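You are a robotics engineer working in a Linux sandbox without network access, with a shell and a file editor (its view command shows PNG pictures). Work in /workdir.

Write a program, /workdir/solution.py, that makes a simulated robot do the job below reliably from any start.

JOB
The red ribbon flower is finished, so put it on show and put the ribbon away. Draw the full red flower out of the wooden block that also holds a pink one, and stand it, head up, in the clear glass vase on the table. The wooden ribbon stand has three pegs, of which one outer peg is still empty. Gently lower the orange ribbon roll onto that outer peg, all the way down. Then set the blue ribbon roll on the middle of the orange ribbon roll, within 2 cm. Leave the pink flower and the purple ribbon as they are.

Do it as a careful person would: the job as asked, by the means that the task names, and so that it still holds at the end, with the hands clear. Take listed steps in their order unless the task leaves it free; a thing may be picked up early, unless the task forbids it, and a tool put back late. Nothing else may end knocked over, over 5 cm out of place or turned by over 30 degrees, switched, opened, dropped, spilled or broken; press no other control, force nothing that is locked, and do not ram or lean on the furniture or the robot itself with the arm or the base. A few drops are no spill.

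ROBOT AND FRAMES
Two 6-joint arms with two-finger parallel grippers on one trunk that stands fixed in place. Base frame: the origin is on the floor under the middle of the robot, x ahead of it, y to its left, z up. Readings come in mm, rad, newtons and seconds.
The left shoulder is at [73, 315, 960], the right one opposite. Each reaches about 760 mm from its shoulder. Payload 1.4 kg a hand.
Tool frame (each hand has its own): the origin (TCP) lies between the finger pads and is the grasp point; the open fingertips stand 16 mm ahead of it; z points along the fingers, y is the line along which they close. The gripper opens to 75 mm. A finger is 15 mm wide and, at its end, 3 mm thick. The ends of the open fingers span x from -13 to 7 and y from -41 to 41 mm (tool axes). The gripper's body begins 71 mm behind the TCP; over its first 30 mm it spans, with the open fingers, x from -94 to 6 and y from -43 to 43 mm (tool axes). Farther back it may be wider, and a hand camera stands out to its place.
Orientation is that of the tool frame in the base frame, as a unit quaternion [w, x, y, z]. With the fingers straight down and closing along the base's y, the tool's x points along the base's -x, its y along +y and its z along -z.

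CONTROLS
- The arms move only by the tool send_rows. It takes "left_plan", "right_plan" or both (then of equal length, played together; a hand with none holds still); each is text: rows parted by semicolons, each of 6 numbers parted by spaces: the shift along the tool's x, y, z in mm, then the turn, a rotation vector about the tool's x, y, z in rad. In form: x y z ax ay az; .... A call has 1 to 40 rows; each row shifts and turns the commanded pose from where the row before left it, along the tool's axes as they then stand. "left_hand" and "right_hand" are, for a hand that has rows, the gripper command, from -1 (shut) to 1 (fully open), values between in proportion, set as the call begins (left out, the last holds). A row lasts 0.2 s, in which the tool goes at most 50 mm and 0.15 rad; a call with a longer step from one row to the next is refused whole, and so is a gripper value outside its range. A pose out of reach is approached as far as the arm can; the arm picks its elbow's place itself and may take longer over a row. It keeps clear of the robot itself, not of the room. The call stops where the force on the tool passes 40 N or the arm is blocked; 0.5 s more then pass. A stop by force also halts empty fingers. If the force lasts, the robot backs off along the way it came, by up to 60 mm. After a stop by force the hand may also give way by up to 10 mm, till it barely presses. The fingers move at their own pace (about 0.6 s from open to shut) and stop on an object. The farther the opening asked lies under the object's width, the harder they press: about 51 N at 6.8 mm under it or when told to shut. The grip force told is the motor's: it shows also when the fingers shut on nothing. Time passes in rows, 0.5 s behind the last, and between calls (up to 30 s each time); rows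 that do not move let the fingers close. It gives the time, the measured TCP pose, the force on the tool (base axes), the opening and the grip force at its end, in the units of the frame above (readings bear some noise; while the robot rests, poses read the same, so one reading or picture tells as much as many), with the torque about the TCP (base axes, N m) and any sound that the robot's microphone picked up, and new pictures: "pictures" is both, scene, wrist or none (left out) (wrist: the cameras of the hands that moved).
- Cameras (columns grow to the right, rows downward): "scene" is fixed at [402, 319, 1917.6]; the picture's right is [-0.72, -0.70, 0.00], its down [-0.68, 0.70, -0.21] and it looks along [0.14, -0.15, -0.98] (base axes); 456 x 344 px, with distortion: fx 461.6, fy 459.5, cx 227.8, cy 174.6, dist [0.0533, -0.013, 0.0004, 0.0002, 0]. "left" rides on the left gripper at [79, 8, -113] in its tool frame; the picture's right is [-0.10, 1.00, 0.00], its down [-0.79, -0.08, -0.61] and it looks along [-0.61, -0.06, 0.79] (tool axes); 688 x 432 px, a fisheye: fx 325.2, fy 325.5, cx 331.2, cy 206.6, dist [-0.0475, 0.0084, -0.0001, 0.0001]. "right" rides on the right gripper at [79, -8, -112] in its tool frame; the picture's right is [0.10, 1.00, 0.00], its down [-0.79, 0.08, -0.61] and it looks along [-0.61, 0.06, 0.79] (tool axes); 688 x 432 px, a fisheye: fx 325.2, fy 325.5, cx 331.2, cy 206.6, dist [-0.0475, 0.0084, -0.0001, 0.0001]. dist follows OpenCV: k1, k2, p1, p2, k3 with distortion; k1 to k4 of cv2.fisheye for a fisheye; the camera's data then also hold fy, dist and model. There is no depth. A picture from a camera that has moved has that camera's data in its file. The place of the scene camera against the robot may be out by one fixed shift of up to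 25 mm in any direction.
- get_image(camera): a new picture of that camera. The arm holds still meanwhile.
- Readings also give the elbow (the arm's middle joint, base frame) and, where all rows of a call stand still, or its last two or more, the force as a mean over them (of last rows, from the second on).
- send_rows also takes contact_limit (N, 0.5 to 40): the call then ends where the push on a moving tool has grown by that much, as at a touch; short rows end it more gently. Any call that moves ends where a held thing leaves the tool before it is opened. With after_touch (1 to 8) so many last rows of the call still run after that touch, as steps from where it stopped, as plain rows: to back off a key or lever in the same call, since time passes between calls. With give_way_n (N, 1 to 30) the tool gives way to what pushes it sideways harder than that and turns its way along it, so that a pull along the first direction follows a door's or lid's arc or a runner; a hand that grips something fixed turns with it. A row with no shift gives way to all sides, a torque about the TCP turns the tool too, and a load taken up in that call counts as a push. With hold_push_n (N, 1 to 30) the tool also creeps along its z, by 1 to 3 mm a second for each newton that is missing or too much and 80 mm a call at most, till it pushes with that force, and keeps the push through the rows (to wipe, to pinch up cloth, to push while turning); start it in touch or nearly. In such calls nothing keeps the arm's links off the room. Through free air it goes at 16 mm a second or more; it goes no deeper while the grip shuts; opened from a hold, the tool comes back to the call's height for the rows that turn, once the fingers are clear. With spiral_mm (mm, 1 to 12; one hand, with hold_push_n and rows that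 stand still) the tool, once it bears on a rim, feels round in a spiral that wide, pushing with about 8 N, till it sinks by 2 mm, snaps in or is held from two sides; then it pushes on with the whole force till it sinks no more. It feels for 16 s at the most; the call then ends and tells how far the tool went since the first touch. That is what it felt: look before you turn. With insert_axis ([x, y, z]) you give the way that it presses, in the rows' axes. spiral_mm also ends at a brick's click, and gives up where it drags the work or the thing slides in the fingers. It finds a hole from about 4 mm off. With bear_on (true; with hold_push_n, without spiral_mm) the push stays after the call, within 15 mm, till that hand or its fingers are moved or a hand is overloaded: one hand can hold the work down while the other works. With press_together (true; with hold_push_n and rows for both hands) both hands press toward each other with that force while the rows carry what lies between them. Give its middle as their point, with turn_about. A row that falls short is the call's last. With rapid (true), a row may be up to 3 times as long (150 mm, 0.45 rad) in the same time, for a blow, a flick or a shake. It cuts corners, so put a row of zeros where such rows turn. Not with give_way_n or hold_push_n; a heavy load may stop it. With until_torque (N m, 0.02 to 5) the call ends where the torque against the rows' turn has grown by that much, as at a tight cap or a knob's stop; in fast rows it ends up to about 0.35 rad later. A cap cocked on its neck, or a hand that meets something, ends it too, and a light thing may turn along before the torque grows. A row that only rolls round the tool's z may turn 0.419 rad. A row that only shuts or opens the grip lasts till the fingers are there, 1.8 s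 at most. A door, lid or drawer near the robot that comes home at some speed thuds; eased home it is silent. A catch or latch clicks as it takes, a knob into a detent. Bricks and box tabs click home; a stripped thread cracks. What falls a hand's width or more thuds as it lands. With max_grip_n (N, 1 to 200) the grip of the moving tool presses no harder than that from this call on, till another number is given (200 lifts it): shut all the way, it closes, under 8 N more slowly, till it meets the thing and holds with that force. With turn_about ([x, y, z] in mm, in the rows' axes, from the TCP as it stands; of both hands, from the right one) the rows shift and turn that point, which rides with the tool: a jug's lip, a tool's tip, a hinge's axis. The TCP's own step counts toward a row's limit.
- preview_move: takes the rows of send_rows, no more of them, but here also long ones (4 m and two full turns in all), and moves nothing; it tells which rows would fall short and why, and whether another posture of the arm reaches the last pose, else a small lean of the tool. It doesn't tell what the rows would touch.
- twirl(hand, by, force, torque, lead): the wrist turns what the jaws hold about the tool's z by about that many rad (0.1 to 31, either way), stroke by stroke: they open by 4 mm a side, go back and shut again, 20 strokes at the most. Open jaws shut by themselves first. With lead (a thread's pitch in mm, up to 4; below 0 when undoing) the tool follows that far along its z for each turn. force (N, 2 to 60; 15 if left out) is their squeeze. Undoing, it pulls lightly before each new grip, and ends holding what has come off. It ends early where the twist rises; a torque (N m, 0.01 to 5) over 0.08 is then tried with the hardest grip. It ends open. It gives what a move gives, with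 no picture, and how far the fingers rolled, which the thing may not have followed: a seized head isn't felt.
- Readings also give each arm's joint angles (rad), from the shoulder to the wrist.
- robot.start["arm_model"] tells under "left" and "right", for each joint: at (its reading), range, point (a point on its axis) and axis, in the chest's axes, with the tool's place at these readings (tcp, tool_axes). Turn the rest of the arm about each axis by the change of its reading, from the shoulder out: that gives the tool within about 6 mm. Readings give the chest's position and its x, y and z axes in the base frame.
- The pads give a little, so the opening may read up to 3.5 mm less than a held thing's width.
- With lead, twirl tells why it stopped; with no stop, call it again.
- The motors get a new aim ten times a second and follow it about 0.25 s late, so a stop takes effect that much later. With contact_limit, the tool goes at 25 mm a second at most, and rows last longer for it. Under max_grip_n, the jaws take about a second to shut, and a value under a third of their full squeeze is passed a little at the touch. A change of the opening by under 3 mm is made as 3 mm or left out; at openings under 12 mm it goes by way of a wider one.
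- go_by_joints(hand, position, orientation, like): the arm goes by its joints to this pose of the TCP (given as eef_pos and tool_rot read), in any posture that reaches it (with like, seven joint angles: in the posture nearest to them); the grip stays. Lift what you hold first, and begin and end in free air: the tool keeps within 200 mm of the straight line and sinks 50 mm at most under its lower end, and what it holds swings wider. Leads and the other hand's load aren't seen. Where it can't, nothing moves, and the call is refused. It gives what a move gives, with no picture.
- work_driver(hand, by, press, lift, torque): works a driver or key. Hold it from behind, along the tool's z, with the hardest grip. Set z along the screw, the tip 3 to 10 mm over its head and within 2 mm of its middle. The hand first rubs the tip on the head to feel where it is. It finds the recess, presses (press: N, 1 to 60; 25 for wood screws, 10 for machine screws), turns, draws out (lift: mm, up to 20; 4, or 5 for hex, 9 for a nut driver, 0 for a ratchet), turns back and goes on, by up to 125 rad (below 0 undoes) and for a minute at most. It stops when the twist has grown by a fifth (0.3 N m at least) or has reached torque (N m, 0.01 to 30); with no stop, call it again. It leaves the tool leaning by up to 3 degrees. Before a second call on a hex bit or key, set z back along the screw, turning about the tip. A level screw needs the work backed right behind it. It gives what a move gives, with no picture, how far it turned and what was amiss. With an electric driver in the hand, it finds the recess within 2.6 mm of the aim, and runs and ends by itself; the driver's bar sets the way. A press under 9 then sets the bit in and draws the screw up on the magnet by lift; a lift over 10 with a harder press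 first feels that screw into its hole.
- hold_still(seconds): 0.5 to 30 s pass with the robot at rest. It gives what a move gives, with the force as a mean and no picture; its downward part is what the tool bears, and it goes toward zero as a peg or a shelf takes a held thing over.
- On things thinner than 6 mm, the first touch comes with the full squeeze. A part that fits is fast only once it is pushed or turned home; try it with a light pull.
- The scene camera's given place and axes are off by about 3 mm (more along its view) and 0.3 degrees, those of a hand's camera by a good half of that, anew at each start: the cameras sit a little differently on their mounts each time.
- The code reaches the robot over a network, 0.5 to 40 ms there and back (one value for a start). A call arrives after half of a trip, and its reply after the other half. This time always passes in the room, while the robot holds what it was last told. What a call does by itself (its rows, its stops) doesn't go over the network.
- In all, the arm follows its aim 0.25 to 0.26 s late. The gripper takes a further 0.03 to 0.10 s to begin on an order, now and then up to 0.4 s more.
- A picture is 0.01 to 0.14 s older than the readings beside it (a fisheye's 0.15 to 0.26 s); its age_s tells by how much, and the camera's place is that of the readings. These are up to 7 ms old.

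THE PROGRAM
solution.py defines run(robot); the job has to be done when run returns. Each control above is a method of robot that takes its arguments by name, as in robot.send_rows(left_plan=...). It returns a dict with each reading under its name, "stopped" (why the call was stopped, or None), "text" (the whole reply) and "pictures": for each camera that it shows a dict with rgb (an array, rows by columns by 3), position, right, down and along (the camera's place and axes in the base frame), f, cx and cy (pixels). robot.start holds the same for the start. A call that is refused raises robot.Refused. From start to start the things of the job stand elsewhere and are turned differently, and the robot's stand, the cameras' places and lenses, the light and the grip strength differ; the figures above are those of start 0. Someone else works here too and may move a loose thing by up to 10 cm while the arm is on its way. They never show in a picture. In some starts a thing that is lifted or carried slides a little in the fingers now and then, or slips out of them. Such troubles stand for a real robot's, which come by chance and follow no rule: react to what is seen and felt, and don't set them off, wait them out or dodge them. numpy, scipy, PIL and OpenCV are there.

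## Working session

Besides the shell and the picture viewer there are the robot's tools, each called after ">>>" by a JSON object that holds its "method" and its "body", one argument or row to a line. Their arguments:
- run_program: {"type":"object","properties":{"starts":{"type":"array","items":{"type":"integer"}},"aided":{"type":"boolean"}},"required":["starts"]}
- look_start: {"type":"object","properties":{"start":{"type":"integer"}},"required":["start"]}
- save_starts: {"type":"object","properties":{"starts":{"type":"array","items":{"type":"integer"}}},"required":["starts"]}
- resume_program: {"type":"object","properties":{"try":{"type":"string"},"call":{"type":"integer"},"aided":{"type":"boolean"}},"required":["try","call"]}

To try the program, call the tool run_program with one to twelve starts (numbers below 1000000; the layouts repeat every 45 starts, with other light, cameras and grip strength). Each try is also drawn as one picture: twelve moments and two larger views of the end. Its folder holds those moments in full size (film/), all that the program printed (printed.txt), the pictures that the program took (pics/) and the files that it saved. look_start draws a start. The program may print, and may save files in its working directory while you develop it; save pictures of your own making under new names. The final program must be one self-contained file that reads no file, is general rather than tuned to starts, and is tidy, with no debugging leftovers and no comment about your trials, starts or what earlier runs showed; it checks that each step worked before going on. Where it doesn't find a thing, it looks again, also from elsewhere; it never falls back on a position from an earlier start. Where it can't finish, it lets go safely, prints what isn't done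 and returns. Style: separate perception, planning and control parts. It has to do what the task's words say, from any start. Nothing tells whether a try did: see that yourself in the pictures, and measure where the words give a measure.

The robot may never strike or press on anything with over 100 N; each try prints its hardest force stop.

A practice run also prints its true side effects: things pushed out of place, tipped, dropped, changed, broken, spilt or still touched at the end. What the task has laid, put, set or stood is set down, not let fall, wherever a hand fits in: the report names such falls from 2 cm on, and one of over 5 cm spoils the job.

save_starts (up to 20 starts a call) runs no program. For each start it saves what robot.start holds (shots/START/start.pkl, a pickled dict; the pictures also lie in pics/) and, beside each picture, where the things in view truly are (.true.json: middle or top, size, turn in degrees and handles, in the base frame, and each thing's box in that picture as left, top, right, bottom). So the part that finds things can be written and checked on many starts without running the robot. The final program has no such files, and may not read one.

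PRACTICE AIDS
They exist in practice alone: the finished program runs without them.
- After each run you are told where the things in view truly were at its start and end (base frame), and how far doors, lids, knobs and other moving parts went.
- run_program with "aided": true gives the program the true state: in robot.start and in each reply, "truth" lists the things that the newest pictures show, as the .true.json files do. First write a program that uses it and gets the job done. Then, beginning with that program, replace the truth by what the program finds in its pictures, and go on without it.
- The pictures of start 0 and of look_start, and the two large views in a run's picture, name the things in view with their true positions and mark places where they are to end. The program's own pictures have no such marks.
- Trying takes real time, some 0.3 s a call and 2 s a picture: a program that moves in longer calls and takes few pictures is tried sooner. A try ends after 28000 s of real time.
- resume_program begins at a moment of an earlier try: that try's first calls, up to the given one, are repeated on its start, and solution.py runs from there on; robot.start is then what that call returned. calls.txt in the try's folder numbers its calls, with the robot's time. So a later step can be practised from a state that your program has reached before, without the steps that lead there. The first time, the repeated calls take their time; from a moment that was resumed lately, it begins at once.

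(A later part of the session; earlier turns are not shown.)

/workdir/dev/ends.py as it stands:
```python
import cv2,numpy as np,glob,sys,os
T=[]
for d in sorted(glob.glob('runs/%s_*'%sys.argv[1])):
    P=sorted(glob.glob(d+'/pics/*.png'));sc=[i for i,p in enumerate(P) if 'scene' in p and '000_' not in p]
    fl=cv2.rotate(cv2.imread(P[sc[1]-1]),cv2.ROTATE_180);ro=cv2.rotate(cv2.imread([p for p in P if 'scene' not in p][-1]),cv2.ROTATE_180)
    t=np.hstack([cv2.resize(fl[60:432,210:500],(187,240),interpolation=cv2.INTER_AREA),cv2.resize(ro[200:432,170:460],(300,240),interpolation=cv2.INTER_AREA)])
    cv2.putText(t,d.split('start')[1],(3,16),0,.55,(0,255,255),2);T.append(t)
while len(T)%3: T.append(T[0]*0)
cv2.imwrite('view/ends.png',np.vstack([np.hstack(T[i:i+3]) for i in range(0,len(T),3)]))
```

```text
truly, at the end (base frame, mm): finished flower middle [502.0, 378.0, 858.0], turned 4.0 degrees; glass vase middle [491.0, 365.0, 825.0], turned -8.0 degrees; ribbon roll middle [579.0, 35.0, 788.0], turned -66.0 degrees; third ribbon stand peg top [580.0, 34.0, 776.0], turned -90.0 degrees; ribbon roll middle [579.0, 33.0, 813.0], turned 158.0 degrees; glued petal middle [388.0, 484.0, 954.0], its own corners [[396.0, 491.0, 948.0], [381.0, 493.0, 962.0], [378.0, 477.0, 962.0], [394.0, 475.0, 949.0]], 83% lying open; glued petal middle [396.0, 481.0, 965.0], its own corners [[400.0, 489.0, 957.0], [393.0, 489.0, 977.0], [392.0, 472.0, 977.0], [400.0, 472.0, 958.0]], 44% lying open; glued petal middle [401.0, 457.0, 954.0], its own corners [[398.0, 467.0, 948.0], [389.0, 454.0, 963.0], [402.0, 445.0, 963.0], [412.0, 458.0, 950.0]], 82% lying open; glued petal middle [404.0, 506.0, 953.0], its own corners [[415.0, 504.0, 949.0], [407.0, 518.0, 962.0], [392.0, 511.0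, 961.0], [400.0, 497.0, 949.0]], 85% lying open; glued petal middle [415.0, 500.0, 966.0], its own corners [[424.0, 497.0, 959.0], [423.0, 503.0, 979.0], [406.0, 503.0, 978.0], [408.0, 497.0, 958.0]], 40% lying open; glued petal middle [426.0, 454.0, 956.0], its own corners [[416.0, 458.0, 950.0], [421.0, 443.0, 964.0], [436.0, 449.0, 965.0], [432.0, 463.0, 951.0]], 82% lying open; glued petal middle [435.0, 481.0, 967.0], its own corners [[432.0, 472.0, 959.0], [438.0, 472.0, 979.0], [438.0, 489.0, 979.0], [432.0, 489.0, 959.0]], 39% lying open; glued petal middle [433.0, 503.0, 955.0], its own corners [[436.0, 493.0, 951.0], [445.0, 505.0, 965.0], [431.0, 515.0, 964.0], [423.0, 503.0, 950.0]], 79% lying open; glued petal middle [444.0, 477.0, 956.0], its own corners [[437.0, 469.0, 950.0], [452.0, 467.0, 965.0], [453.0, 484.0, 966.0], [439.0, 486.0, 950.0]], 79% lying open; finished flower middle [421.0, 480.0, 868.0], turned -90.0 degrees; glued petal middle [501.0, 423.0, 937.0], its own corners [[509.0, 425.0, 928.0], [499.0, 437.0, 942.0], [492.0, 424.0, 949.0], [501.0, 411.0, 935.0]], 70% lying open

start 63692: the program ran to its end; ended at 206 s after 132 calls; force stops 0; side effects: none; picture: runs/044_start63692/film.png
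truly, at the start (base frame, mm): finished flower middle [521.0, 330.0, 868.0], turned -90.0 degrees; glass vase middle [471.0, 213.0, 825.0], turned -50.0 degrees; ribbon roll middle [448.0, -258.0, 772.0], turned 60.0 degrees; third ribbon stand peg top [530.0, -115.0, 776.0], turned -90.0 degrees; ribbon roll middle [383.0, -93.0, 772.0], turned -94.0 degrees; ribbon end middle [426.0, -246.0, 773.0], its own corners [[455.0, -231.0, 760.0], [419.0, -278.0, 760.0], [419.0, -278.0, 785.0], [455.0, -231.0, 785.0]], 15% lying open; glued petal middle [355.0, 356.0, 954.0], its own corners [[365.0, 353.0, 949.0], [358.0, 368.0, 962.0], [343.0, 361.0, 962.0], [350.0, 346.0, 949.0]], 84% lying open; glued petal middle [383.0, 353.0, 955.0], its own corners [[386.0, 342.0, 951.0], [395.0, 355.0, 965.0], [382.0, 365.0, 964.0], [373.0, 352.0, 950.0]], 78% lying open; glued petal middle [366.0, 350.0, 966.0], its own corners [[374.0, 347.0, 959.0], [373.0, 353.0, 979.0], [357.0, 352.0, 978.0], [358.0, 346.0, 958.0]], 42% lying open; finished flower middle [371.0, 330.0, 868.0], turned -90.0 degrees; glued petal middle [339.0, 333.0, 954.0], its own corners [[346.0, 341.0, 949.0], [331.0, 343.0, 963.0], [329.0, 326.0, 962.0], [345.0, 324.0, 949.0]], 84% lying open; ribbon end middle [399.0, -116.0, 773.0], its own corners [[381.0, -122.0, 760.0], [414.0, -105.0, 760.0], [414.0, -105.0, 785.0], [381.0, -122.0, 785.0]], 17% lying open; glued petal middle [346.0, 330.0, 965.0], its own corners [[350.0, 338.0, 958.0], [343.0, 338.0, 977.0], [343.0, 322.0, 977.0], [350.0, 322.0, 958.0]], 44% lying open; glued petal middle [386.0, 330.0, 967.0], its own corners [[383.0, 322.0, 959.0], [389.0, 322.0, 979.0], [388.0, 338.0, 979.0], [383.0, 338.0, 959.0]], 37% lying open; glued petal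 middle [395.0, 326.0, 956.0], its own corners [[387.0, 319.0, 950.0], [402.0, 317.0, 965.0], [404.0, 333.0, 966.0], [390.0, 335.0, 950.0]], 80% lying open; glued petal middle [351.0, 306.0, 954.0], its own corners [[348.0, 316.0, 948.0], [339.0, 304.0, 963.0], [353.0, 294.0, 963.0], [362.0, 308.0, 950.0]], 82% lying open
truly, at the end (base frame, mm): finished flower middle [483.0, 225.0, 858.0], turned 3.0 degrees; glass vase middle [471.0, 213.0, 825.0], turned -50.0 degrees; ribbon roll middle [531.0, -116.0, 788.0], turned 114.0 degrees; third ribbon stand peg top [531.0, -115.0, 776.0], turned -90.0 degrees; ribbon roll middle [531.0, -115.0, 813.0], turned -59.0 degrees; glued petal middle [355.0, 356.0, 954.0], its own corners [[365.0, 353.0, 949.0], [358.0, 368.0, 962.0], [343.0, 361.0, 962.0], [350.0, 346.0, 949.0]], 84% lying open; glued petal middle [339.0, 333.0, 954.0], its own corners [[346.0, 341.0, 949.0], [331.0, 343.0, 963.0], [329.0, 326.0, 962.0], [345.0, 324.0, 949.0]], 84% lying open; glued petal middle [366.0, 350.0, 966.0], its own corners [[374.0, 347.0, 959.0], [373.0, 353.0, 979.0], [357.0, 352.0, 978.0], [358.0, 346.0, 958.0]], 42% lying open; glued petal middle [346.0, 330.0, 965.0], its own corners [[350.0, 338.0, 958.0], [343.0, 338.0, 977.0], [343.0, 322.0, 977.0], [350.0, 322.0, 958.0]], 44% lying open; glued petal middle [383.0, 353.0, 955.0], its own corners [[386.0, 342.0, 951.0], [395.0, 355.0, 965.0], [382.0, 365.0, 964.0], [373.0, 352.0, 950.0]], 78% lying open; glued petal middle [351.0, 306.0, 954.0], its own corners [[348.0, 316.0, 948.0], [339.0, 304.0, 963.0], [353.0, 294.0, 963.0], [362.0, 308.0, 950.0]], 82% lying open; glued petal middle [386.0, 330.0, 967.0], its own corners [[383.0, 322.0, 959.0], [389.0, 322.0, 979.0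], [388.0, 338.0, 979.0], [383.0, 338.0, 959.0]], 37% lying open; glued petal middle [365.0, 311.0, 966.0], its own corners [[357.0, 314.0, 958.0], [356.0, 308.0, 978.0], [372.0, 307.0, 979.0], [374.0, 313.0, 959.0]], 38% lying open; glued petal middle [395.0, 326.0, 956.0], its own corners [[387.0, 319.0, 950.0], [402.0, 317.0, 965.0], [404.0, 333.0, 966.0], [390.0, 335.0, 950.0]], 80% lying open; finished flower middle [371.0, 330.0, 868.0], turned -90.0 degrees; glued petal middle [376.0, 304.0, 955.0], its own corners [[366.0, 307.0, 950.0], [371.0, 292.0, 964.0], [387.0, 298.0, 965.0], [382.0, 313.0, 951.0]], 81% lying open

start 509340: the program ran to its end; ended at 216 s after 138 calls; force stops 0; side effects: none; picture: runs/044_start509340/film.png
truly, at the start (base frame, mm): finished flower middle [671.0, 280.0, 868.0], turned -90.0 degrees; glass vase middle [540.0, 52.0, 825.0], turned -54.0 degrees; ribbon roll middle [613.0, -282.0, 772.0], turned -22.0 degrees; third ribbon stand peg top [680.0, -165.0, 776.0], turned -90.0 degrees; ribbon roll middle [547.0, -51.0, 772.0], turned 170.0 degrees; glued petal middle [489.0, 283.0, 954.0], its own corners [[496.0, 291.0, 949.0], [481.0, 293.0, 963.0], [479.0, 276.0, 962.0], [495.0, 274.0, 949.0]], 84% lying open; glued petal middle [496.0, 280.0, 965.0], its own corners [[500.0, 288.0, 958.0], [493.0, 288.0, 977.0], [493.0, 272.0, 977.0], [500.0, 272.0, 958.0]], 44% lying open; glued petal middle [505.0, 306.0, 954.0], its own corners [[515.0, 303.0, 949.0], [508.0, 318.0, 962.0], [493.0, 311.0, 962.0], [500.0, 296.0, 949.0]], 84% lying open; glued petal middle [501.0, 256.0, 954.0], its own corners [[498.0, 266.0, 948.0], [489.0, 254.0, 963.0], [503.0, 244.0, 963.0], [512.0, 258.0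, 950.0]], 82% lying open; finished flower middle [521.0, 280.0, 868.0], turned -90.0 degrees; glued petal middle [516.0, 300.0, 966.0], its own corners [[524.0, 297.0, 959.0], [523.0, 303.0, 979.0], [507.0, 303.0, 978.0], [508.0, 296.0, 958.0]], 42% lying open; glued petal middle [515.0, 261.0, 966.0], its own corners [[507.0, 264.0, 958.0], [506.0, 258.0, 978.0], [522.0, 257.0, 979.0], [524.0, 263.0, 959.0]], 38% lying open; glued petal middle [526.0, 254.0, 955.0], its own corners [[516.0, 257.0, 950.0], [521.0, 242.0, 964.0], [537.0, 248.0, 965.0], [532.0, 263.0, 951.0]], 81% lying open; glued petal middle [533.0, 303.0, 955.0], its own corners [[536.0, 292.0, 951.0], [545.0, 305.0, 965.0], [532.0, 315.0, 964.0], [523.0, 302.0, 950.0]], 78% lying open; glued petal middle [536.0, 280.0, 967.0], its own corners [[533.0, 272.0, 959.0], [539.0, 272.0, 979.0], [538.0, 288.0, 979.0], [533.0, 288.0, 959.0]], 37% lying open; glued petal middle [545.0, 276.0, 956.0], its own corners [[537.0, 269.0, 950.0], [552.0, 267.0, 965.0], [554.0, 283.0, 966.0], [540.0, 285.0, 950.0]], 80% lying open
truly, at the end (base frame, mm): finished flower middle [555.0, 45.0, 858.0], turned -57.0 degrees; glass vase middle [540.0, 52.0, 825.0], turned -54.0 degrees; ribbon roll middle [682.0, -166.0, 788.0], turned -62.0 degrees; third ribbon stand peg top [682.0, -165.0, 776.0], turned -90.0 degrees; ribbon roll middle [683.0, -166.0, 813.0], turned 129.0 degrees; glued petal middle [489.0, 283.0, 954.0], its own corners [[496.0, 291.0, 949.0], [481.0, 293.0, 963.0], [479.0, 276.0, 962.0], [495.0, 274.0, 949.0]], 85% lying open; glued petal middle [505.0, 306.0, 954.0], its own corners [[515.0, 303.0, 949.0], [508.0, 318.0, 962.0], [493.0, 311.0, 962.0], [500.0, 296.0, 949.0]], 85% lying open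; glued petal middle [496.0, 280.0, 965.0], its own corners [[500.0, 288.0, 958.0], [493.0, 288.0, 977.0], [493.0, 272.0, 977.0], [500.0, 272.0, 958.0]], 44% lying open; glued petal middle [516.0, 300.0, 966.0], its own corners [[524.0, 297.0, 959.0], [523.0, 303.0, 979.0], [507.0, 303.0, 978.0], [508.0, 296.0, 958.0]], 42% lying open; glued petal middle [533.0, 303.0, 955.0], its own corners [[536.0, 292.0, 951.0], [545.0, 305.0, 965.0], [532.0, 315.0, 964.0], [523.0, 302.0, 950.0]], 78% lying open; glued petal middle [501.0, 256.0, 954.0], its own corners [[498.0, 266.0, 948.0], [489.0, 254.0, 963.0], [503.0, 244.0, 963.0], [512.0, 258.0, 950.0]], 82% lying open; glued petal middle [515.0, 261.0, 966.0], its own corners [[507.0, 264.0, 958.0], [506.0, 258.0, 978.0], [522.0, 257.0, 979.0], [524.0, 263.0, 959.0]], 38% lying open; glued petal middle [536.0, 280.0, 967.0], its own corners [[533.0, 272.0, 959.0], [539.0, 272.0, 979.0], [538.0, 288.0, 979.0], [533.0, 288.0, 959.0]], 37% lying open; finished flower middle [521.0, 280.0, 868.0], turned -90.0 degrees; glued petal middle [526.0, 254.0, 955.0], its own corners [[516.0, 257.0, 950.0], [521.0, 242.0, 964.0], [537.0, 248.0, 965.0], [532.0, 263.0, 951.0]], 81% lying open; glued petal middle [545.0, 276.0, 956.0], its own corners [[537.0, 269.0, 950.0], [552.0, 267.0, 965.0], [554.0, 283.0, 966.0], [540.0, 285.0, 950.0]], 80% lying open

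start 294644: the program ran to its end; ended at 233 s after 140 calls; force stops 0; side effects: none; picture: runs/044_start294644/film.png
truly, at the start (base frame, mm): finished flower middle [521.0, 330.0, 868.0], turned -90.0 degrees; glass vase middle [561.0, 200.0, 825.0], turned 169.0 degrees; ribbon roll middle [393.0, -98.0, 772.0], turned 65.0 degrees; third ribbon stand peg top [530.0, -115.0, 776.0], turned -90.0 degrees; ribbon roll middle [364.0, 1.0, 772.0], turned -162.0 degrees; glued petal middle [355.0, 356.0, 954.0], its own corners [[365.0, 353.0, 949.0], [358.0, 368.0, 962.0], [343.0, 361.0, 962.0], [350.0, 346.0, 949.0]], 84% lying open; ribbon end middle [370.0, -88.0, 773.0], its own corners [[398.0, -70.0, 760.0], [366.0, -120.0, 760.0], [366.0, -120.0, 785.0], [398.0, -70.0, 785.0]], 16% lying open; glued petal middle [366.0, 350.0, 966.0], its own corners [[374.0, 347.0, 959.0], [373.0, 353.0, 979.0], [357.0, 353.0, 978.0], [358.0, 346.0, 958.0]], 42% lying open; glued petal middle [383.0, 353.0, 955.0], its own corners [[386.0, 342.0, 951.0], [395.0, 355.0, 965.0], [382.0, 365.0, 964.0], [373.0, 352.0, 950.0]], 78% lying open; glued petal middle [339.0, 333.0, 954.0], its own corners [[346.0, 341.0, 949.0], [331.0, 343.0, 963.0], [329.0, 326.0, 962.0], [345.0, 324.0, 949.0]], 84% lying open; finished flower middle [371.0, 330.0, 868.0], turned -90.0 degrees; glued petal middle [347.0, 330.0, 965.0], its own corners [[350.0, 338.0, 958.0], [343.0, 338.0, 977.0], [343.0, 322.0, 977.0], [350.0, 322.0, 958.0]], 44% lying open; glued petal middle [386.0, 330.0, 967.0], its own corners [[383.0, 322.0, 959.0], [389.0, 322.0, 979.0], [388.0, 338.0, 979.0], [383.0, 338.0, 959.0]], 37% lying open; sponge middle [645.0, -280.0, 776.0]; glued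 petal middle [395.0, 326.0, 956.0], its own corners [[387.0, 319.0, 950.0], [402.0, 317.0, 965.0], [404.0, 333.0, 966.0], [390.0, 335.0, 950.0]], 80% lying open; glued petal middle [351.0, 306.0, 954.0], its own corners [[348.0, 316.0, 948.0], [339.0, 304.0, 963.0], [353.0, 294.0, 963.0], [362.0, 308.0, 950.0]], 82% lying open
truly, at the end (base frame, mm): finished flower middle [577.0, 196.0, 858.0], turned -21.0 degrees; glass vase middle [561.0, 200.0, 825.0], turned 169.0 degrees; ribbon roll middle [530.0, -117.0, 788.0], turned 61.0 degrees; third ribbon stand peg top [530.0, -116.0, 776.0], turned -90.0 degrees; ribbon roll middle [529.0, -117.0, 813.0], turned -165.0 degrees; glued petal middle [354.0, 356.0, 954.0], its own corners [[365.0, 353.0, 949.0], [358.0, 368.0, 962.0], [343.0, 361.0, 962.0], [350.0, 346.0, 949.0]], 86% lying open; glued petal middle [339.0, 333.0, 954.0], its own corners [[346.0, 341.0, 949.0], [331.0, 343.0, 963.0], [328.0, 326.0, 962.0], [345.0, 324.0, 949.0]], 86% lying open; glued petal middle [366.0, 350.0, 966.0], its own corners [[374.0, 347.0, 959.0], [373.0, 353.0, 979.0], [357.0, 352.0, 978.0], [358.0, 346.0, 958.0]], 41% lying open; glued petal middle [383.0, 353.0, 955.0], its own corners [[386.0, 342.0, 951.0], [395.0, 355.0, 965.0], [381.0, 364.0, 964.0], [373.0, 352.0, 950.0]], 78% lying open; glued petal middle [351.0, 306.0, 954.0], its own corners [[348.0, 316.0, 948.0], [339.0, 304.0, 963.0], [353.0, 294.0, 963.0], [362.0, 308.0, 950.0]], 83% lying open; glued petal middle [386.0, 330.0, 967.0], its own corners [[383.0, 322.0, 959.0], [389.0, 322.0, 979.0], [388.0, 338.0, 979.0], [383.0, 338.0, 959.0]], 37% lying open; glued petal middle [365.0, 311.0, 966.0], its own corners [[357.0, 314.0, 958.0], [356.0, 308.0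, 978.0], [372.0, 307.0, 979.0], [374.0, 313.0, 959.0]], 39% lying open; glued petal middle [394.0, 326.0, 956.0], its own corners [[387.0, 319.0, 950.0], [402.0, 317.0, 965.0], [404.0, 333.0, 966.0], [390.0, 335.0, 950.0]], 80% lying open; glued petal middle [376.0, 304.0, 955.0], its own corners [[366.0, 307.0, 950.0], [371.0, 292.0, 964.0], [386.0, 298.0, 965.0], [382.0, 313.0, 951.0]], 81% lying open; finished flower middle [370.0, 330.0, 868.0], turned -90.0 degrees; flower stand middle [450.0, 330.0, 785.0], turned -90.0 degrees
```

```bash
cd /workdir && cmp solution.py dev/final_043.py && echo same && wc -l solution.py && OMP_NUM_THREADS=1 python dev/ends.py 044 && ls view/ends.png
```

```text
same
1701 solution.py
view/ends.png
```

View /workdir/view/ends.png

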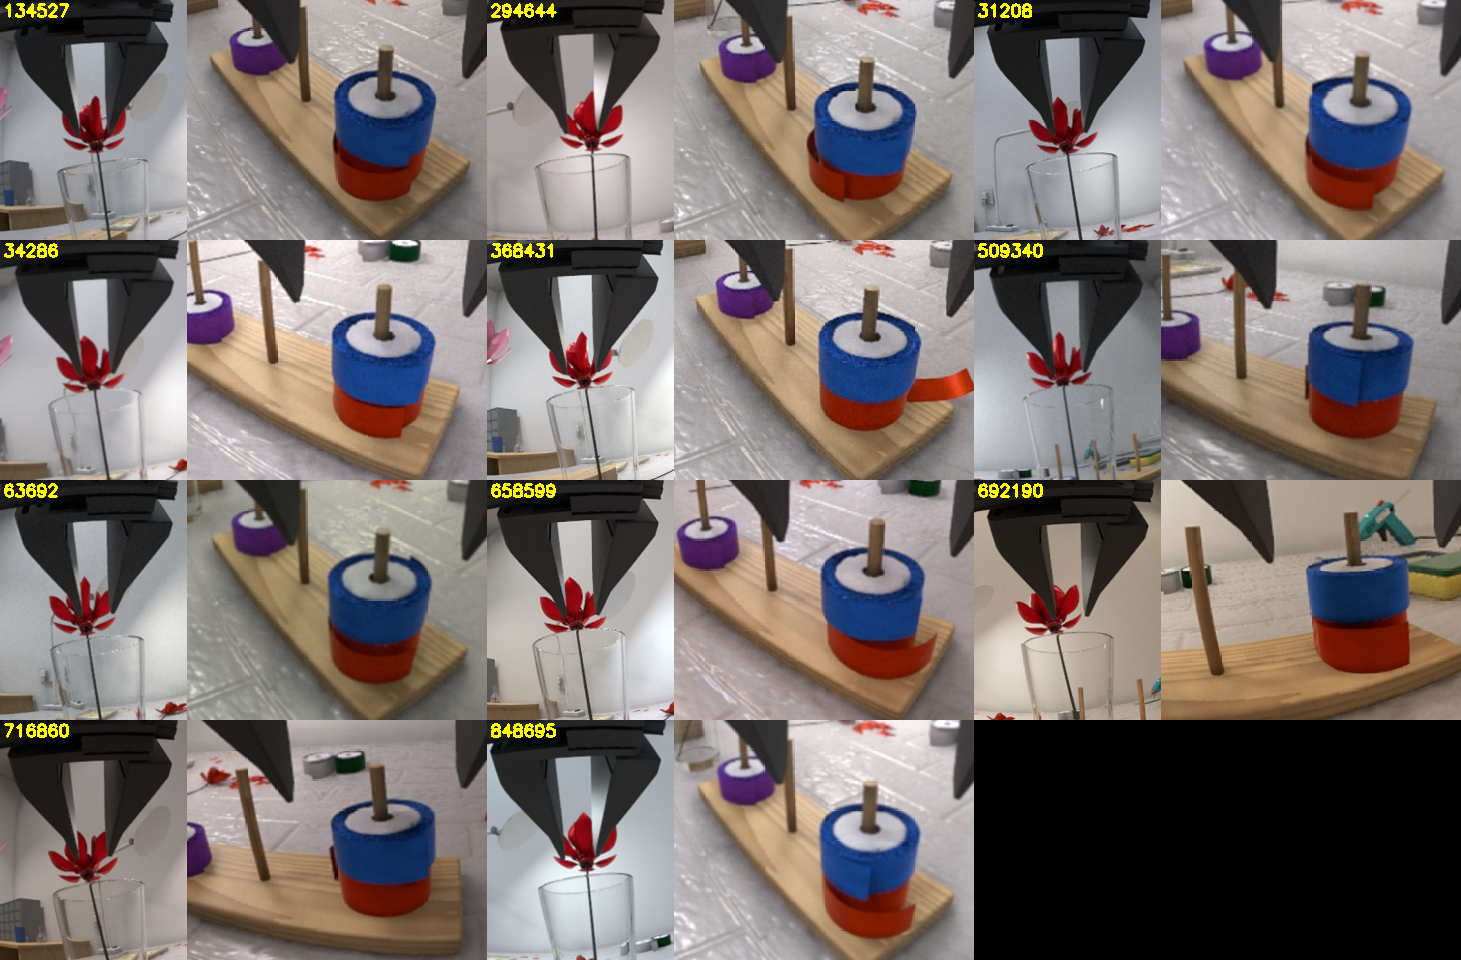

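>>> {"method": "run_program", "body": {
  "starts": [86211,164493,441291,549394,518297,893657,393207,635270,779922,460432,715149]
}}

```text
start 86211: the program ran to its end; ended at 226 s after 140 calls; force stops 0; side effects: none; picture: runs/045_start86211/film.png
truly, at the start (base frame, mm): finished flower middle [671.0, 280.0, 868.0], turned -90.0 degrees; glass vase middle [516.0, 103.0, 825.0], turned -84.0 degrees; ribbon roll middle [530.0, -272.0, 772.0], turned -95.0 degrees; third ribbon stand peg top [680.0, -165.0, 776.0], turned -90.0 degrees; ribbon roll middle [572.0, -115.0, 772.0], turned 164.0 degrees; glued petal middle [489.0, 283.0, 954.0], its own corners [[496.0, 291.0, 949.0], [481.0, 293.0, 963.0], [479.0, 276.0, 962.0], [495.0, 274.0, 949.0]], 84% lying open; ribbon end middle [555.0, -274.0, 773.0], its own corners [[535.0, -300.0, 760.0], [548.0, -242.0, 760.0], [548.0, -242.0, 785.0], [535.0, -300.0, 785.0]], 16% lying open; glued petal middle [496.0, 280.0, 965.0], its own corners [[500.0, 288.0, 958.0], [493.0, 288.0, 977.0], [493.0, 272.0, 977.0], [500.0, 272.0, 958.0]], 44% lying open; glued petal middle [505.0, 306.0, 954.0], its own corners [[515.0, 303.0, 949.0], [508.0, 318.0, 962.0], [493.0, 311.0, 962.0], [500.0, 296.0, 949.0]], 84% lying open; glued petal middle [501.0, 256.0, 954.0], its own corners [[498.0, 266.0, 948.0], [489.0, 254.0, 963.0], [503.0, 244.0, 963.0], [512.0, 258.0, 950.0]], 82% lying open; finished flower middle [521.0, 280.0, 868.0], turned -90.0 degrees; glued petal middle [516.0, 300.0, 966.0], its own corners [[524.0, 297.0, 959.0], [523.0, 303.0, 979.0], [507.0, 303.0, 978.0], [508.0, 296.0, 958.0]], 42% lying open; glued petal middle [515.0, 261.0, 966.0], its own corners [[507.0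, 264.0, 958.0], [506.0, 258.0, 978.0], [522.0, 257.0, 979.0], [524.0, 263.0, 959.0]], 38% lying open; glued petal middle [526.0, 254.0, 955.0], its own corners [[516.0, 257.0, 950.0], [521.0, 242.0, 964.0], [537.0, 248.0, 965.0], [532.0, 263.0, 951.0]], 81% lying open; glued petal middle [533.0, 303.0, 955.0], its own corners [[536.0, 292.0, 951.0], [545.0, 305.0, 965.0], [532.0, 315.0, 964.0], [523.0, 302.0, 950.0]], 78% lying open; glued petal middle [536.0, 280.0, 967.0], its own corners [[533.0, 272.0, 959.0], [539.0, 272.0, 979.0], [538.0, 288.0, 979.0], [533.0, 288.0, 959.0]], 37% lying open
truly, at the end (base frame, mm): finished flower middle [530.0, 95.0, 858.0], turned -75.0 degrees; glass vase middle [516.0, 103.0, 825.0], turned -84.0 degrees; ribbon roll middle [682.0, -164.0, 788.0], turned -77.0 degrees; third ribbon stand peg top [681.0, -165.0, 776.0], turned -90.0 degrees; ribbon roll middle [681.0, -166.0, 813.0], turned 156.0 degrees; glued petal middle [489.0, 283.0, 954.0], its own corners [[496.0, 291.0, 949.0], [481.0, 293.0, 963.0], [479.0, 276.0, 962.0], [495.0, 274.0, 949.0]], 84% lying open; glued petal middle [505.0, 306.0, 954.0], its own corners [[515.0, 303.0, 949.0], [508.0, 318.0, 962.0], [493.0, 311.0, 962.0], [500.0, 296.0, 949.0]], 85% lying open; glued petal middle [496.0, 280.0, 965.0], its own corners [[500.0, 288.0, 958.0], [493.0, 288.0, 977.0], [493.0, 272.0, 977.0], [500.0, 272.0, 958.0]], 44% lying open; glued petal middle [516.0, 300.0, 966.0], its own corners [[524.0, 297.0, 959.0], [523.0, 303.0, 979.0], [507.0, 303.0, 978.0], [508.0, 296.0, 958.0]], 42% lying open; glued petal middle [501.0, 256.0, 954.0], its own corners [[498.0, 266.0, 948.0], [489.0, 254.0, 963.0], [503.0, 244.0, 963.0], [512.0, 258.0, 950.0]], 82%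 lying open; glued petal middle [533.0, 303.0, 955.0], its own corners [[536.0, 292.0, 951.0], [545.0, 305.0, 965.0], [532.0, 315.0, 964.0], [523.0, 302.0, 950.0]], 78% lying open; glued petal middle [515.0, 261.0, 966.0], its own corners [[507.0, 264.0, 958.0], [506.0, 258.0, 978.0], [522.0, 257.0, 979.0], [524.0, 263.0, 959.0]], 38% lying open; glued petal middle [536.0, 280.0, 967.0], its own corners [[533.0, 272.0, 959.0], [539.0, 272.0, 979.0], [538.0, 288.0, 979.0], [533.0, 288.0, 959.0]], 37% lying open; finished flower middle [521.0, 280.0, 868.0], turned -90.0 degrees; glued petal middle [526.0, 254.0, 955.0], its own corners [[516.0, 257.0, 950.0], [521.0, 242.0, 964.0], [537.0, 248.0, 965.0], [532.0, 263.0, 951.0]], 81% lying open; glued petal middle [545.0, 276.0, 956.0], its own corners [[537.0, 269.0, 950.0], [552.0, 267.0, 965.0], [554.0, 283.0, 966.0], [540.0, 285.0, 950.0]], 80% lying open

start 164493: the program ran to its end; ended at 227 s after 135 calls; force stops 0; side effects: none; picture: runs/045_start164493/film.png
truly, at the start (base frame, mm): finished flower middle [571.0, 280.0, 868.0], turned -90.0 degrees; glass vase middle [433.0, 82.0, 825.0], turned -96.0 degrees; ribbon roll middle [486.0, -186.0, 772.0], turned -164.0 degrees; third ribbon stand peg top [580.0, -165.0, 776.0], turned -90.0 degrees; ribbon roll middle [481.0, -59.0, 772.0], turned -63.0 degrees; glued petal middle [405.0, 306.0, 954.0], its own corners [[415.0, 303.0, 949.0], [408.0, 318.0, 962.0], [393.0, 311.0, 962.0], [400.0, 296.0, 949.0]], 84% lying open; finished flower middle [421.0, 280.0, 868.0], turned -90.0 degrees; glued petal middle [433.0, 303.0, 955.0], its own corners [[436.0, 292.0, 951.0], [445.0, 305.0, 965.0], [432.0, 315.0, 964.0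], [423.0, 302.0, 950.0]], 78% lying open; glued petal middle [416.0, 300.0, 966.0], its own corners [[424.0, 297.0, 959.0], [423.0, 303.0, 979.0], [407.0, 302.0, 978.0], [408.0, 296.0, 958.0]], 42% lying open; glued petal middle [389.0, 283.0, 954.0], its own corners [[396.0, 291.0, 949.0], [381.0, 293.0, 963.0], [379.0, 276.0, 962.0], [395.0, 274.0, 949.0]], 84% lying open; glued petal middle [396.0, 280.0, 965.0], its own corners [[400.0, 288.0, 958.0], [393.0, 288.0, 977.0], [393.0, 272.0, 977.0], [400.0, 272.0, 958.0]], 44% lying open; glued petal middle [436.0, 280.0, 967.0], its own corners [[433.0, 272.0, 959.0], [439.0, 272.0, 979.0], [438.0, 288.0, 979.0], [433.0, 288.0, 959.0]], 37% lying open; glued petal middle [445.0, 276.0, 956.0], its own corners [[437.0, 269.0, 950.0], [452.0, 267.0, 965.0], [454.0, 283.0, 966.0], [440.0, 285.0, 950.0]], 80% lying open; glued petal middle [401.0, 256.0, 954.0], its own corners [[398.0, 266.0, 948.0], [389.0, 254.0, 963.0], [403.0, 244.0, 963.0], [412.0, 258.0, 950.0]], 82% lying open; glued petal middle [415.0, 261.0, 966.0], its own corners [[407.0, 264.0, 958.0], [406.0, 258.0, 978.0], [422.0, 257.0, 979.0], [424.0, 263.0, 959.0]], 38% lying open; ribbon end middle [493.0, -210.0, 773.0], its own corners [[462.0, -201.0, 760.0], [520.0, -192.0, 760.0], [520.0, -192.0, 785.0], [462.0, -201.0, 785.0]], 16% lying open
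truly, at the end (base frame, mm): finished flower middle [449.0, 80.0, 858.0], turned -23.0 degrees; glass vase middle [433.0, 82.0, 825.0], turned -96.0 degrees; ribbon roll middle [582.0, -164.0, 788.0], turned -86.0 degrees; third ribbon stand peg top [581.0, -165.0, 776.0], turned -90.0 degrees; ribbon roll middle [580.0, -164.0, 813.0], turned -48.0 degrees; glued petal middle [405.0, 306.0, 954.0], its own corners [[415.0, 303.0, 949.0], [408.0, 318.0, 962.0], [393.0, 311.0, 962.0], [400.0, 296.0, 949.0]], 85% lying open; glued petal middle [389.0, 283.0, 954.0], its own corners [[396.0, 291.0, 949.0], [381.0, 293.0, 963.0], [379.0, 276.0, 962.0], [395.0, 274.0, 949.0]], 85% lying open; glued petal middle [416.0, 300.0, 966.0], its own corners [[424.0, 297.0, 959.0], [423.0, 303.0, 979.0], [407.0, 302.0, 978.0], [408.0, 296.0, 958.0]], 42% lying open; glued petal middle [396.0, 280.0, 965.0], its own corners [[400.0, 288.0, 958.0], [393.0, 288.0, 977.0], [393.0, 272.0, 977.0], [400.0, 272.0, 958.0]], 44% lying open; glued petal middle [433.0, 303.0, 955.0], its own corners [[436.0, 292.0, 951.0], [445.0, 305.0, 965.0], [432.0, 315.0, 964.0], [423.0, 302.0, 950.0]], 78% lying open; glued petal middle [401.0, 256.0, 954.0], its own corners [[398.0, 266.0, 948.0], [389.0, 254.0, 963.0], [403.0, 244.0, 963.0], [412.0, 258.0, 950.0]], 82% lying open; glued petal middle [415.0, 261.0, 966.0], its own corners [[407.0, 264.0, 958.0], [406.0, 258.0, 978.0], [422.0, 257.0, 979.0], [424.0, 263.0, 959.0]], 38% lying open; glued petal middle [436.0, 280.0, 967.0], its own corners [[433.0, 272.0, 959.0], [439.0, 272.0, 979.0], [438.0, 288.0, 979.0], [433.0, 288.0, 959.0]], 37% lying open; finished flower middle [421.0, 280.0, 868.0], turned -90.0 degrees; glued petal middle [445.0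, 276.0, 956.0], its own corners [[437.0, 269.0, 950.0], [452.0, 267.0, 965.0], [454.0, 283.0, 966.0], [440.0, 285.0, 950.0]], 80% lying open; glued petal middle [426.0, 254.0, 955.0], its own corners [[416.0, 257.0, 950.0], [421.0, 242.0, 964.0], [437.0, 248.0, 965.0], [432.0, 263.0, 951.0]], 81% lying open

start 441291: the program ran to its end; ended at 227 s after 131 calls; force stops 0; side effects: none; picture: runs/045_start441291/film.png
truly, at the start (base frame, mm): finished flower middle [471.0, 280.0, 868.0], turned -90.0 degrees; glass vase middle [353.0, 169.0, 825.0], turned 131.0 degrees; ribbon roll middle [319.0, -178.0, 772.0], turned 65.0 degrees; third ribbon stand peg top [480.0, -165.0, 776.0], turned -90.0 degrees; ribbon roll middle [336.0, -55.0, 772.0], turned 60.0 degrees; glued petal middle [333.0, 303.0, 955.0], its own corners [[336.0, 292.0, 951.0], [345.0, 305.0, 965.0], [332.0, 315.0, 964.0], [323.0, 302.0, 950.0]], 78% lying open; finished flower middle [321.0, 280.0, 868.0], turned -90.0 degrees; glued petal middle [305.0, 306.0, 954.0], its own corners [[315.0, 303.0, 949.0], [308.0, 318.0, 962.0], [293.0, 311.0, 962.0], [300.0, 296.0, 949.0]], 84% lying open; glued petal middle [455.0, 306.0, 953.0], its own corners [[465.0, 303.0, 949.0], [458.0, 318.0, 962.0], [443.0, 311.0, 961.0], [450.0, 297.0, 948.0]], 86% lying open; glued petal middle [316.0, 300.0, 966.0], its own corners [[324.0, 297.0, 959.0], [323.0, 303.0, 979.0], [307.0, 303.0, 978.0], [308.0, 296.0, 958.0]], 42% lying open; glued petal middle [345.0, 276.0, 956.0], its own corners [[337.0, 269.0, 950.0], [352.0, 267.0, 965.0], [354.0, 283.0, 966.0], [340.0, 285.0, 950.0]], 80% lying open; glued petal middle [439.0, 284.0, 954.0], its own corners [[446.0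, 291.0, 949.0], [431.0, 293.0, 963.0], [429.0, 277.0, 962.0], [445.0, 275.0, 949.0]], 83% lying open; glued petal middle [336.0, 280.0, 967.0], its own corners [[333.0, 272.0, 959.0], [339.0, 272.0, 979.0], [338.0, 288.0, 979.0], [333.0, 288.0, 959.0]], 37% lying open; glued petal middle [466.0, 299.0, 966.0], its own corners [[475.0, 296.0, 959.0], [474.0, 302.0, 979.0], [457.0, 302.0, 978.0], [458.0, 296.0, 958.0]], 40% lying open; flower stand middle [400.0, 280.0, 785.0], turned -90.0 degrees; glued petal middle [483.0, 303.0, 956.0], its own corners [[486.0, 293.0, 951.0], [494.0, 305.0, 965.0], [480.0, 315.0, 965.0], [472.0, 303.0, 950.0]], 77% lying open
truly, at the end (base frame, mm): finished flower middle [365.0, 180.0, 858.0], turned -142.0 degrees; glass vase middle [353.0, 168.0, 825.0], turned 131.0 degrees; ribbon roll middle [480.0, -167.0, 788.0], turned 43.0 degrees; third ribbon stand peg top [479.0, -165.0, 776.0], turned -90.0 degrees; ribbon roll middle [480.0, -166.0, 814.0], turned 13.0 degrees; glued petal middle [304.0, 306.0, 953.0], its own corners [[315.0, 303.0, 949.0], [307.0, 318.0, 962.0], [292.0, 311.0, 961.0], [300.0, 296.0, 949.0]], 84% lying open; glued petal middle [315.0, 300.0, 966.0], its own corners [[324.0, 297.0, 959.0], [323.0, 303.0, 979.0], [306.0, 303.0, 978.0], [307.0, 297.0, 958.0]], 42% lying open; glued petal middle [288.0, 284.0, 954.0], its own corners [[296.0, 291.0, 949.0], [280.0, 293.0, 963.0], [278.0, 277.0, 962.0], [294.0, 275.0, 949.0]], 83% lying open; glued petal middle [333.0, 303.0, 955.0], its own corners [[336.0, 292.0, 951.0], [345.0, 305.0, 965.0], [331.0, 315.0, 964.0], [323.0, 303.0, 950.0]], 76% lying open; glued petal middle [296.0, 281.0, 965.0], its own corners [[299.0, 289.0, 958.0], [293.0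, 289.0, 977.0], [292.0, 272.0, 977.0], [299.0, 272.0, 958.0]], 44% lying open; glued petal middle [335.0, 280.0, 967.0], its own corners [[332.0, 272.0, 959.0], [338.0, 272.0, 979.0], [337.0, 289.0, 979.0], [332.0, 289.0, 959.0]], 39% lying open; glued petal middle [314.0, 261.0, 966.0], its own corners [[306.0, 265.0, 958.0], [305.0, 259.0, 978.0], [322.0, 258.0, 979.0], [323.0, 263.0, 959.0]], 40% lying open; glued petal middle [344.0, 276.0, 956.0], its own corners [[337.0, 269.0, 950.0], [351.0, 267.0, 965.0], [353.0, 283.0, 966.0], [339.0, 285.0, 950.0]], 77% lying open; glued petal middle [300.0, 257.0, 954.0], its own corners [[297.0, 267.0, 948.0], [288.0, 254.0, 963.0], [302.0, 245.0, 963.0], [311.0, 258.0, 950.0]], 83% lying open; finished flower middle [320.0, 280.0, 868.0], turned -90.0 degrees; glued petal middle [325.0, 254.0, 956.0], its own corners [[315.0, 257.0, 950.0], [320.0, 243.0, 964.0], [336.0, 248.0, 965.0], [331.0, 263.0, 951.0]], 81% lying open

start 549394: the program ran to its end; ended at 217 s after 138 calls; force stops 0; side effects: none; picture: runs/045_start549394/film.png
truly, at the start (base frame, mm): finished flower middle [671.0, 280.0, 868.0], turned -90.0 degrees; glass vase middle [617.0, 160.0, 825.0], turned -45.0 degrees; ribbon roll middle [514.0, -217.0, 772.0], turned -76.0 degrees; third ribbon stand peg top [680.0, -165.0, 776.0], turned -90.0 degrees; ribbon roll middle [536.0, -55.0, 772.0], turned -143.0 degrees; glued petal middle [489.0, 283.0, 954.0], its own corners [[496.0, 291.0, 949.0], [481.0, 293.0, 963.0], [479.0, 276.0, 962.0], [495.0, 274.0, 949.0]], 84% lying open; ribbon end middle [538.0, -210.0, 773.0], its own corners [[528.0, -241.0, 760.0], [521.0, -183.0, 760.0], [521.0, -183.0, 785.0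], [528.0, -241.0, 785.0]], 15% lying open; glued petal middle [496.0, 280.0, 965.0], its own corners [[500.0, 288.0, 958.0], [493.0, 288.0, 977.0], [493.0, 272.0, 977.0], [500.0, 272.0, 958.0]], 44% lying open; glued petal middle [505.0, 306.0, 954.0], its own corners [[515.0, 303.0, 949.0], [508.0, 318.0, 962.0], [493.0, 311.0, 962.0], [500.0, 296.0, 949.0]], 84% lying open; glued petal middle [501.0, 256.0, 954.0], its own corners [[498.0, 266.0, 948.0], [489.0, 254.0, 963.0], [503.0, 244.0, 963.0], [512.0, 258.0, 950.0]], 82% lying open; finished flower middle [521.0, 280.0, 868.0], turned -90.0 degrees; glued petal middle [516.0, 300.0, 966.0], its own corners [[524.0, 297.0, 959.0], [523.0, 303.0, 979.0], [507.0, 303.0, 978.0], [508.0, 296.0, 958.0]], 42% lying open; glued petal middle [515.0, 261.0, 966.0], its own corners [[507.0, 264.0, 958.0], [506.0, 258.0, 978.0], [522.0, 257.0, 979.0], [524.0, 263.0, 959.0]], 38% lying open; glued petal middle [526.0, 254.0, 955.0], its own corners [[516.0, 257.0, 950.0], [521.0, 242.0, 964.0], [537.0, 248.0, 965.0], [532.0, 263.0, 951.0]], 81% lying open; glued petal middle [533.0, 303.0, 955.0], its own corners [[536.0, 292.0, 951.0], [545.0, 305.0, 965.0], [532.0, 315.0, 964.0], [523.0, 302.0, 950.0]], 78% lying open; glued petal middle [536.0, 280.0, 967.0], its own corners [[533.0, 272.0, 959.0], [539.0, 272.0, 979.0], [538.0, 288.0, 979.0], [533.0, 288.0, 959.0]], 37% lying open
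truly, at the end (base frame, mm): finished flower middle [633.0, 163.0, 858.0], turned -18.0 degrees; glass vase middle [617.0, 160.0, 825.0], turned -45.0 degrees; ribbon roll middle [682.0, -165.0, 788.0], turned -82.0 degrees; third ribbon stand peg top [682.0, -165.0, 776.0], turned -90.0 degrees; ribbon roll middle [683.0, -164.0, 813.0], turned -161.0 degrees; glued petal middle [489.0, 283.0, 954.0], its own corners [[496.0, 291.0, 949.0], [481.0, 293.0, 963.0], [479.0, 276.0, 962.0], [495.0, 274.0, 949.0]], 84% lying open; glued petal middle [504.0, 306.0, 954.0], its own corners [[515.0, 303.0, 949.0], [508.0, 318.0, 962.0], [493.0, 311.0, 962.0], [500.0, 296.0, 949.0]], 85% lying open; glued petal middle [496.0, 280.0, 965.0], its own corners [[500.0, 288.0, 958.0], [493.0, 288.0, 977.0], [493.0, 272.0, 977.0], [500.0, 272.0, 958.0]], 44% lying open; glued petal middle [516.0, 300.0, 966.0], its own corners [[524.0, 297.0, 959.0], [523.0, 303.0, 979.0], [507.0, 303.0, 978.0], [508.0, 296.0, 958.0]], 42% lying open; glued petal middle [533.0, 303.0, 955.0], its own corners [[536.0, 292.0, 951.0], [545.0, 305.0, 965.0], [531.0, 315.0, 964.0], [523.0, 302.0, 950.0]], 78% lying open; glued petal middle [501.0, 256.0, 954.0], its own corners [[498.0, 266.0, 948.0], [489.0, 254.0, 963.0], [503.0, 244.0, 963.0], [512.0, 258.0, 950.0]], 82% lying open; glued petal middle [515.0, 261.0, 966.0], its own corners [[507.0, 264.0, 958.0], [506.0, 258.0, 978.0], [522.0, 257.0, 979.0], [524.0, 263.0, 959.0]], 39% lying open; glued petal middle [536.0, 280.0, 967.0], its own corners [[533.0, 272.0, 959.0], [539.0, 272.0, 979.0], [538.0, 288.0, 979.0], [533.0, 288.0, 959.0]], 37% lying open; finished flower middle [521.0, 280.0, 868.0], turned -90.0 degrees; glued petal middle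 [526.0, 254.0, 955.0], its own corners [[516.0, 257.0, 950.0], [521.0, 242.0, 964.0], [537.0, 248.0, 965.0], [532.0, 263.0, 951.0]], 81% lying open; glued petal middle [545.0, 276.0, 956.0], its own corners [[537.0, 269.0, 950.0], [552.0, 267.0, 965.0], [554.0, 283.0, 966.0], [540.0, 285.0, 950.0]], 80% lying open

start 518297: the program ran to its end; ended at 222 s after 139 calls; force stops 0; side effects: none; picture: runs/045_start518297/film.png
truly, at the start (base frame, mm): finished flower middle [521.0, 330.0, 868.0], turned -90.0 degrees; glass vase middle [450.0, 166.0, 825.0], turned 52.0 degrees; ribbon roll middle [417.0, -149.0, 772.0], turned 101.0 degrees; third ribbon stand peg top [530.0, -115.0, 776.0], turned -90.0 degrees; ribbon roll middle [402.0, 0.0, 772.0], turned 6.0 degrees; finished flower middle [371.0, 330.0, 868.0], turned -90.0 degrees; glued petal middle [355.0, 356.0, 954.0], its own corners [[365.0, 353.0, 949.0], [358.0, 368.0, 962.0], [343.0, 361.0, 962.0], [350.0, 346.0, 949.0]], 84% lying open; glued petal middle [383.0, 353.0, 955.0], its own corners [[386.0, 342.0, 951.0], [395.0, 355.0, 965.0], [382.0, 365.0, 964.0], [373.0, 352.0, 950.0]], 78% lying open; glued petal middle [366.0, 350.0, 966.0], its own corners [[374.0, 347.0, 959.0], [373.0, 353.0, 979.0], [357.0, 353.0, 978.0], [358.0, 346.0, 958.0]], 42% lying open; glued petal middle [339.0, 333.0, 954.0], its own corners [[346.0, 341.0, 949.0], [331.0, 343.0, 963.0], [329.0, 326.0, 962.0], [345.0, 324.0, 949.0]], 84% lying open; glued petal middle [395.0, 326.0, 956.0], its own corners [[387.0, 319.0, 950.0], [402.0, 317.0, 965.0], [404.0, 333.0, 966.0], [390.0, 335.0, 950.0]], 80% lying open; glued petal middle [386.0, 330.0, 967.0], its own corners [[383.0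, 322.0, 959.0], [389.0, 322.0, 979.0], [388.0, 338.0, 979.0], [383.0, 338.0, 959.0]], 37% lying open; glued petal middle [347.0, 330.0, 965.0], its own corners [[350.0, 338.0, 958.0], [343.0, 338.0, 977.0], [343.0, 322.0, 977.0], [350.0, 322.0, 958.0]], 44% lying open; glued petal middle [351.0, 306.0, 954.0], its own corners [[348.0, 316.0, 948.0], [339.0, 304.0, 963.0], [353.0, 294.0, 963.0], [362.0, 308.0, 950.0]], 82% lying open; glued petal middle [376.0, 304.0, 955.0], its own corners [[366.0, 307.0, 950.0], [371.0, 292.0, 964.0], [387.0, 298.0, 965.0], [382.0, 313.0, 951.0]], 81% lying open; flower stand middle [450.0, 330.0, 785.0], turned -90.0 degrees
truly, at the end (base frame, mm): finished flower middle [463.0, 175.0, 858.0], turned -14.0 degrees; glass vase middle [450.0, 166.0, 825.0], turned 51.0 degrees; ribbon roll middle [531.0, -116.0, 788.0], turned 114.0 degrees; third ribbon stand peg top [530.0, -115.0, 776.0], turned -90.0 degrees; ribbon roll middle [531.0, -116.0, 813.0], turned 7.0 degrees; glued petal middle [354.0, 356.0, 954.0], its own corners [[365.0, 353.0, 949.0], [358.0, 368.0, 962.0], [343.0, 361.0, 962.0], [350.0, 346.0, 949.0]], 86% lying open; glued petal middle [339.0, 333.0, 954.0], its own corners [[346.0, 341.0, 949.0], [331.0, 343.0, 963.0], [328.0, 326.0, 962.0], [345.0, 324.0, 949.0]], 85% lying open; glued petal middle [366.0, 350.0, 966.0], its own corners [[374.0, 347.0, 959.0], [373.0, 353.0, 979.0], [357.0, 352.0, 978.0], [358.0, 346.0, 958.0]], 41% lying open; glued petal middle [346.0, 330.0, 965.0], its own corners [[350.0, 338.0, 958.0], [343.0, 338.0, 977.0], [343.0, 322.0, 977.0], [350.0, 322.0, 958.0]], 44% lying open; glued petal middle [383.0, 353.0, 955.0], its own corners [[386.0, 342.0, 951.0], [395.0, 355.0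, 965.0], [381.0, 364.0, 964.0], [373.0, 352.0, 950.0]], 78% lying open; glued petal middle [351.0, 306.0, 954.0], its own corners [[348.0, 316.0, 948.0], [339.0, 304.0, 963.0], [353.0, 294.0, 963.0], [362.0, 308.0, 950.0]], 83% lying open; glued petal middle [385.0, 330.0, 967.0], its own corners [[383.0, 322.0, 959.0], [388.0, 322.0, 979.0], [388.0, 338.0, 979.0], [383.0, 338.0, 959.0]], 37% lying open; glued petal middle [365.0, 311.0, 966.0], its own corners [[357.0, 314.0, 958.0], [356.0, 308.0, 978.0], [372.0, 307.0, 979.0], [374.0, 313.0, 959.0]], 39% lying open; glued petal middle [394.0, 326.0, 956.0], its own corners [[387.0, 319.0, 950.0], [402.0, 317.0, 965.0], [404.0, 333.0, 966.0], [390.0, 335.0, 950.0]], 80% lying open; glued petal middle [376.0, 304.0, 955.0], its own corners [[366.0, 307.0, 950.0], [371.0, 292.0, 964.0], [386.0, 298.0, 965.0], [382.0, 313.0, 951.0]], 81% lying open; finished flower middle [370.0, 330.0, 868.0], turned -90.0 degrees

start 893657: the program ran to its end; ended at 232 s after 146 calls; force stops 0; side effects: none; picture: runs/045_start893657/film.png
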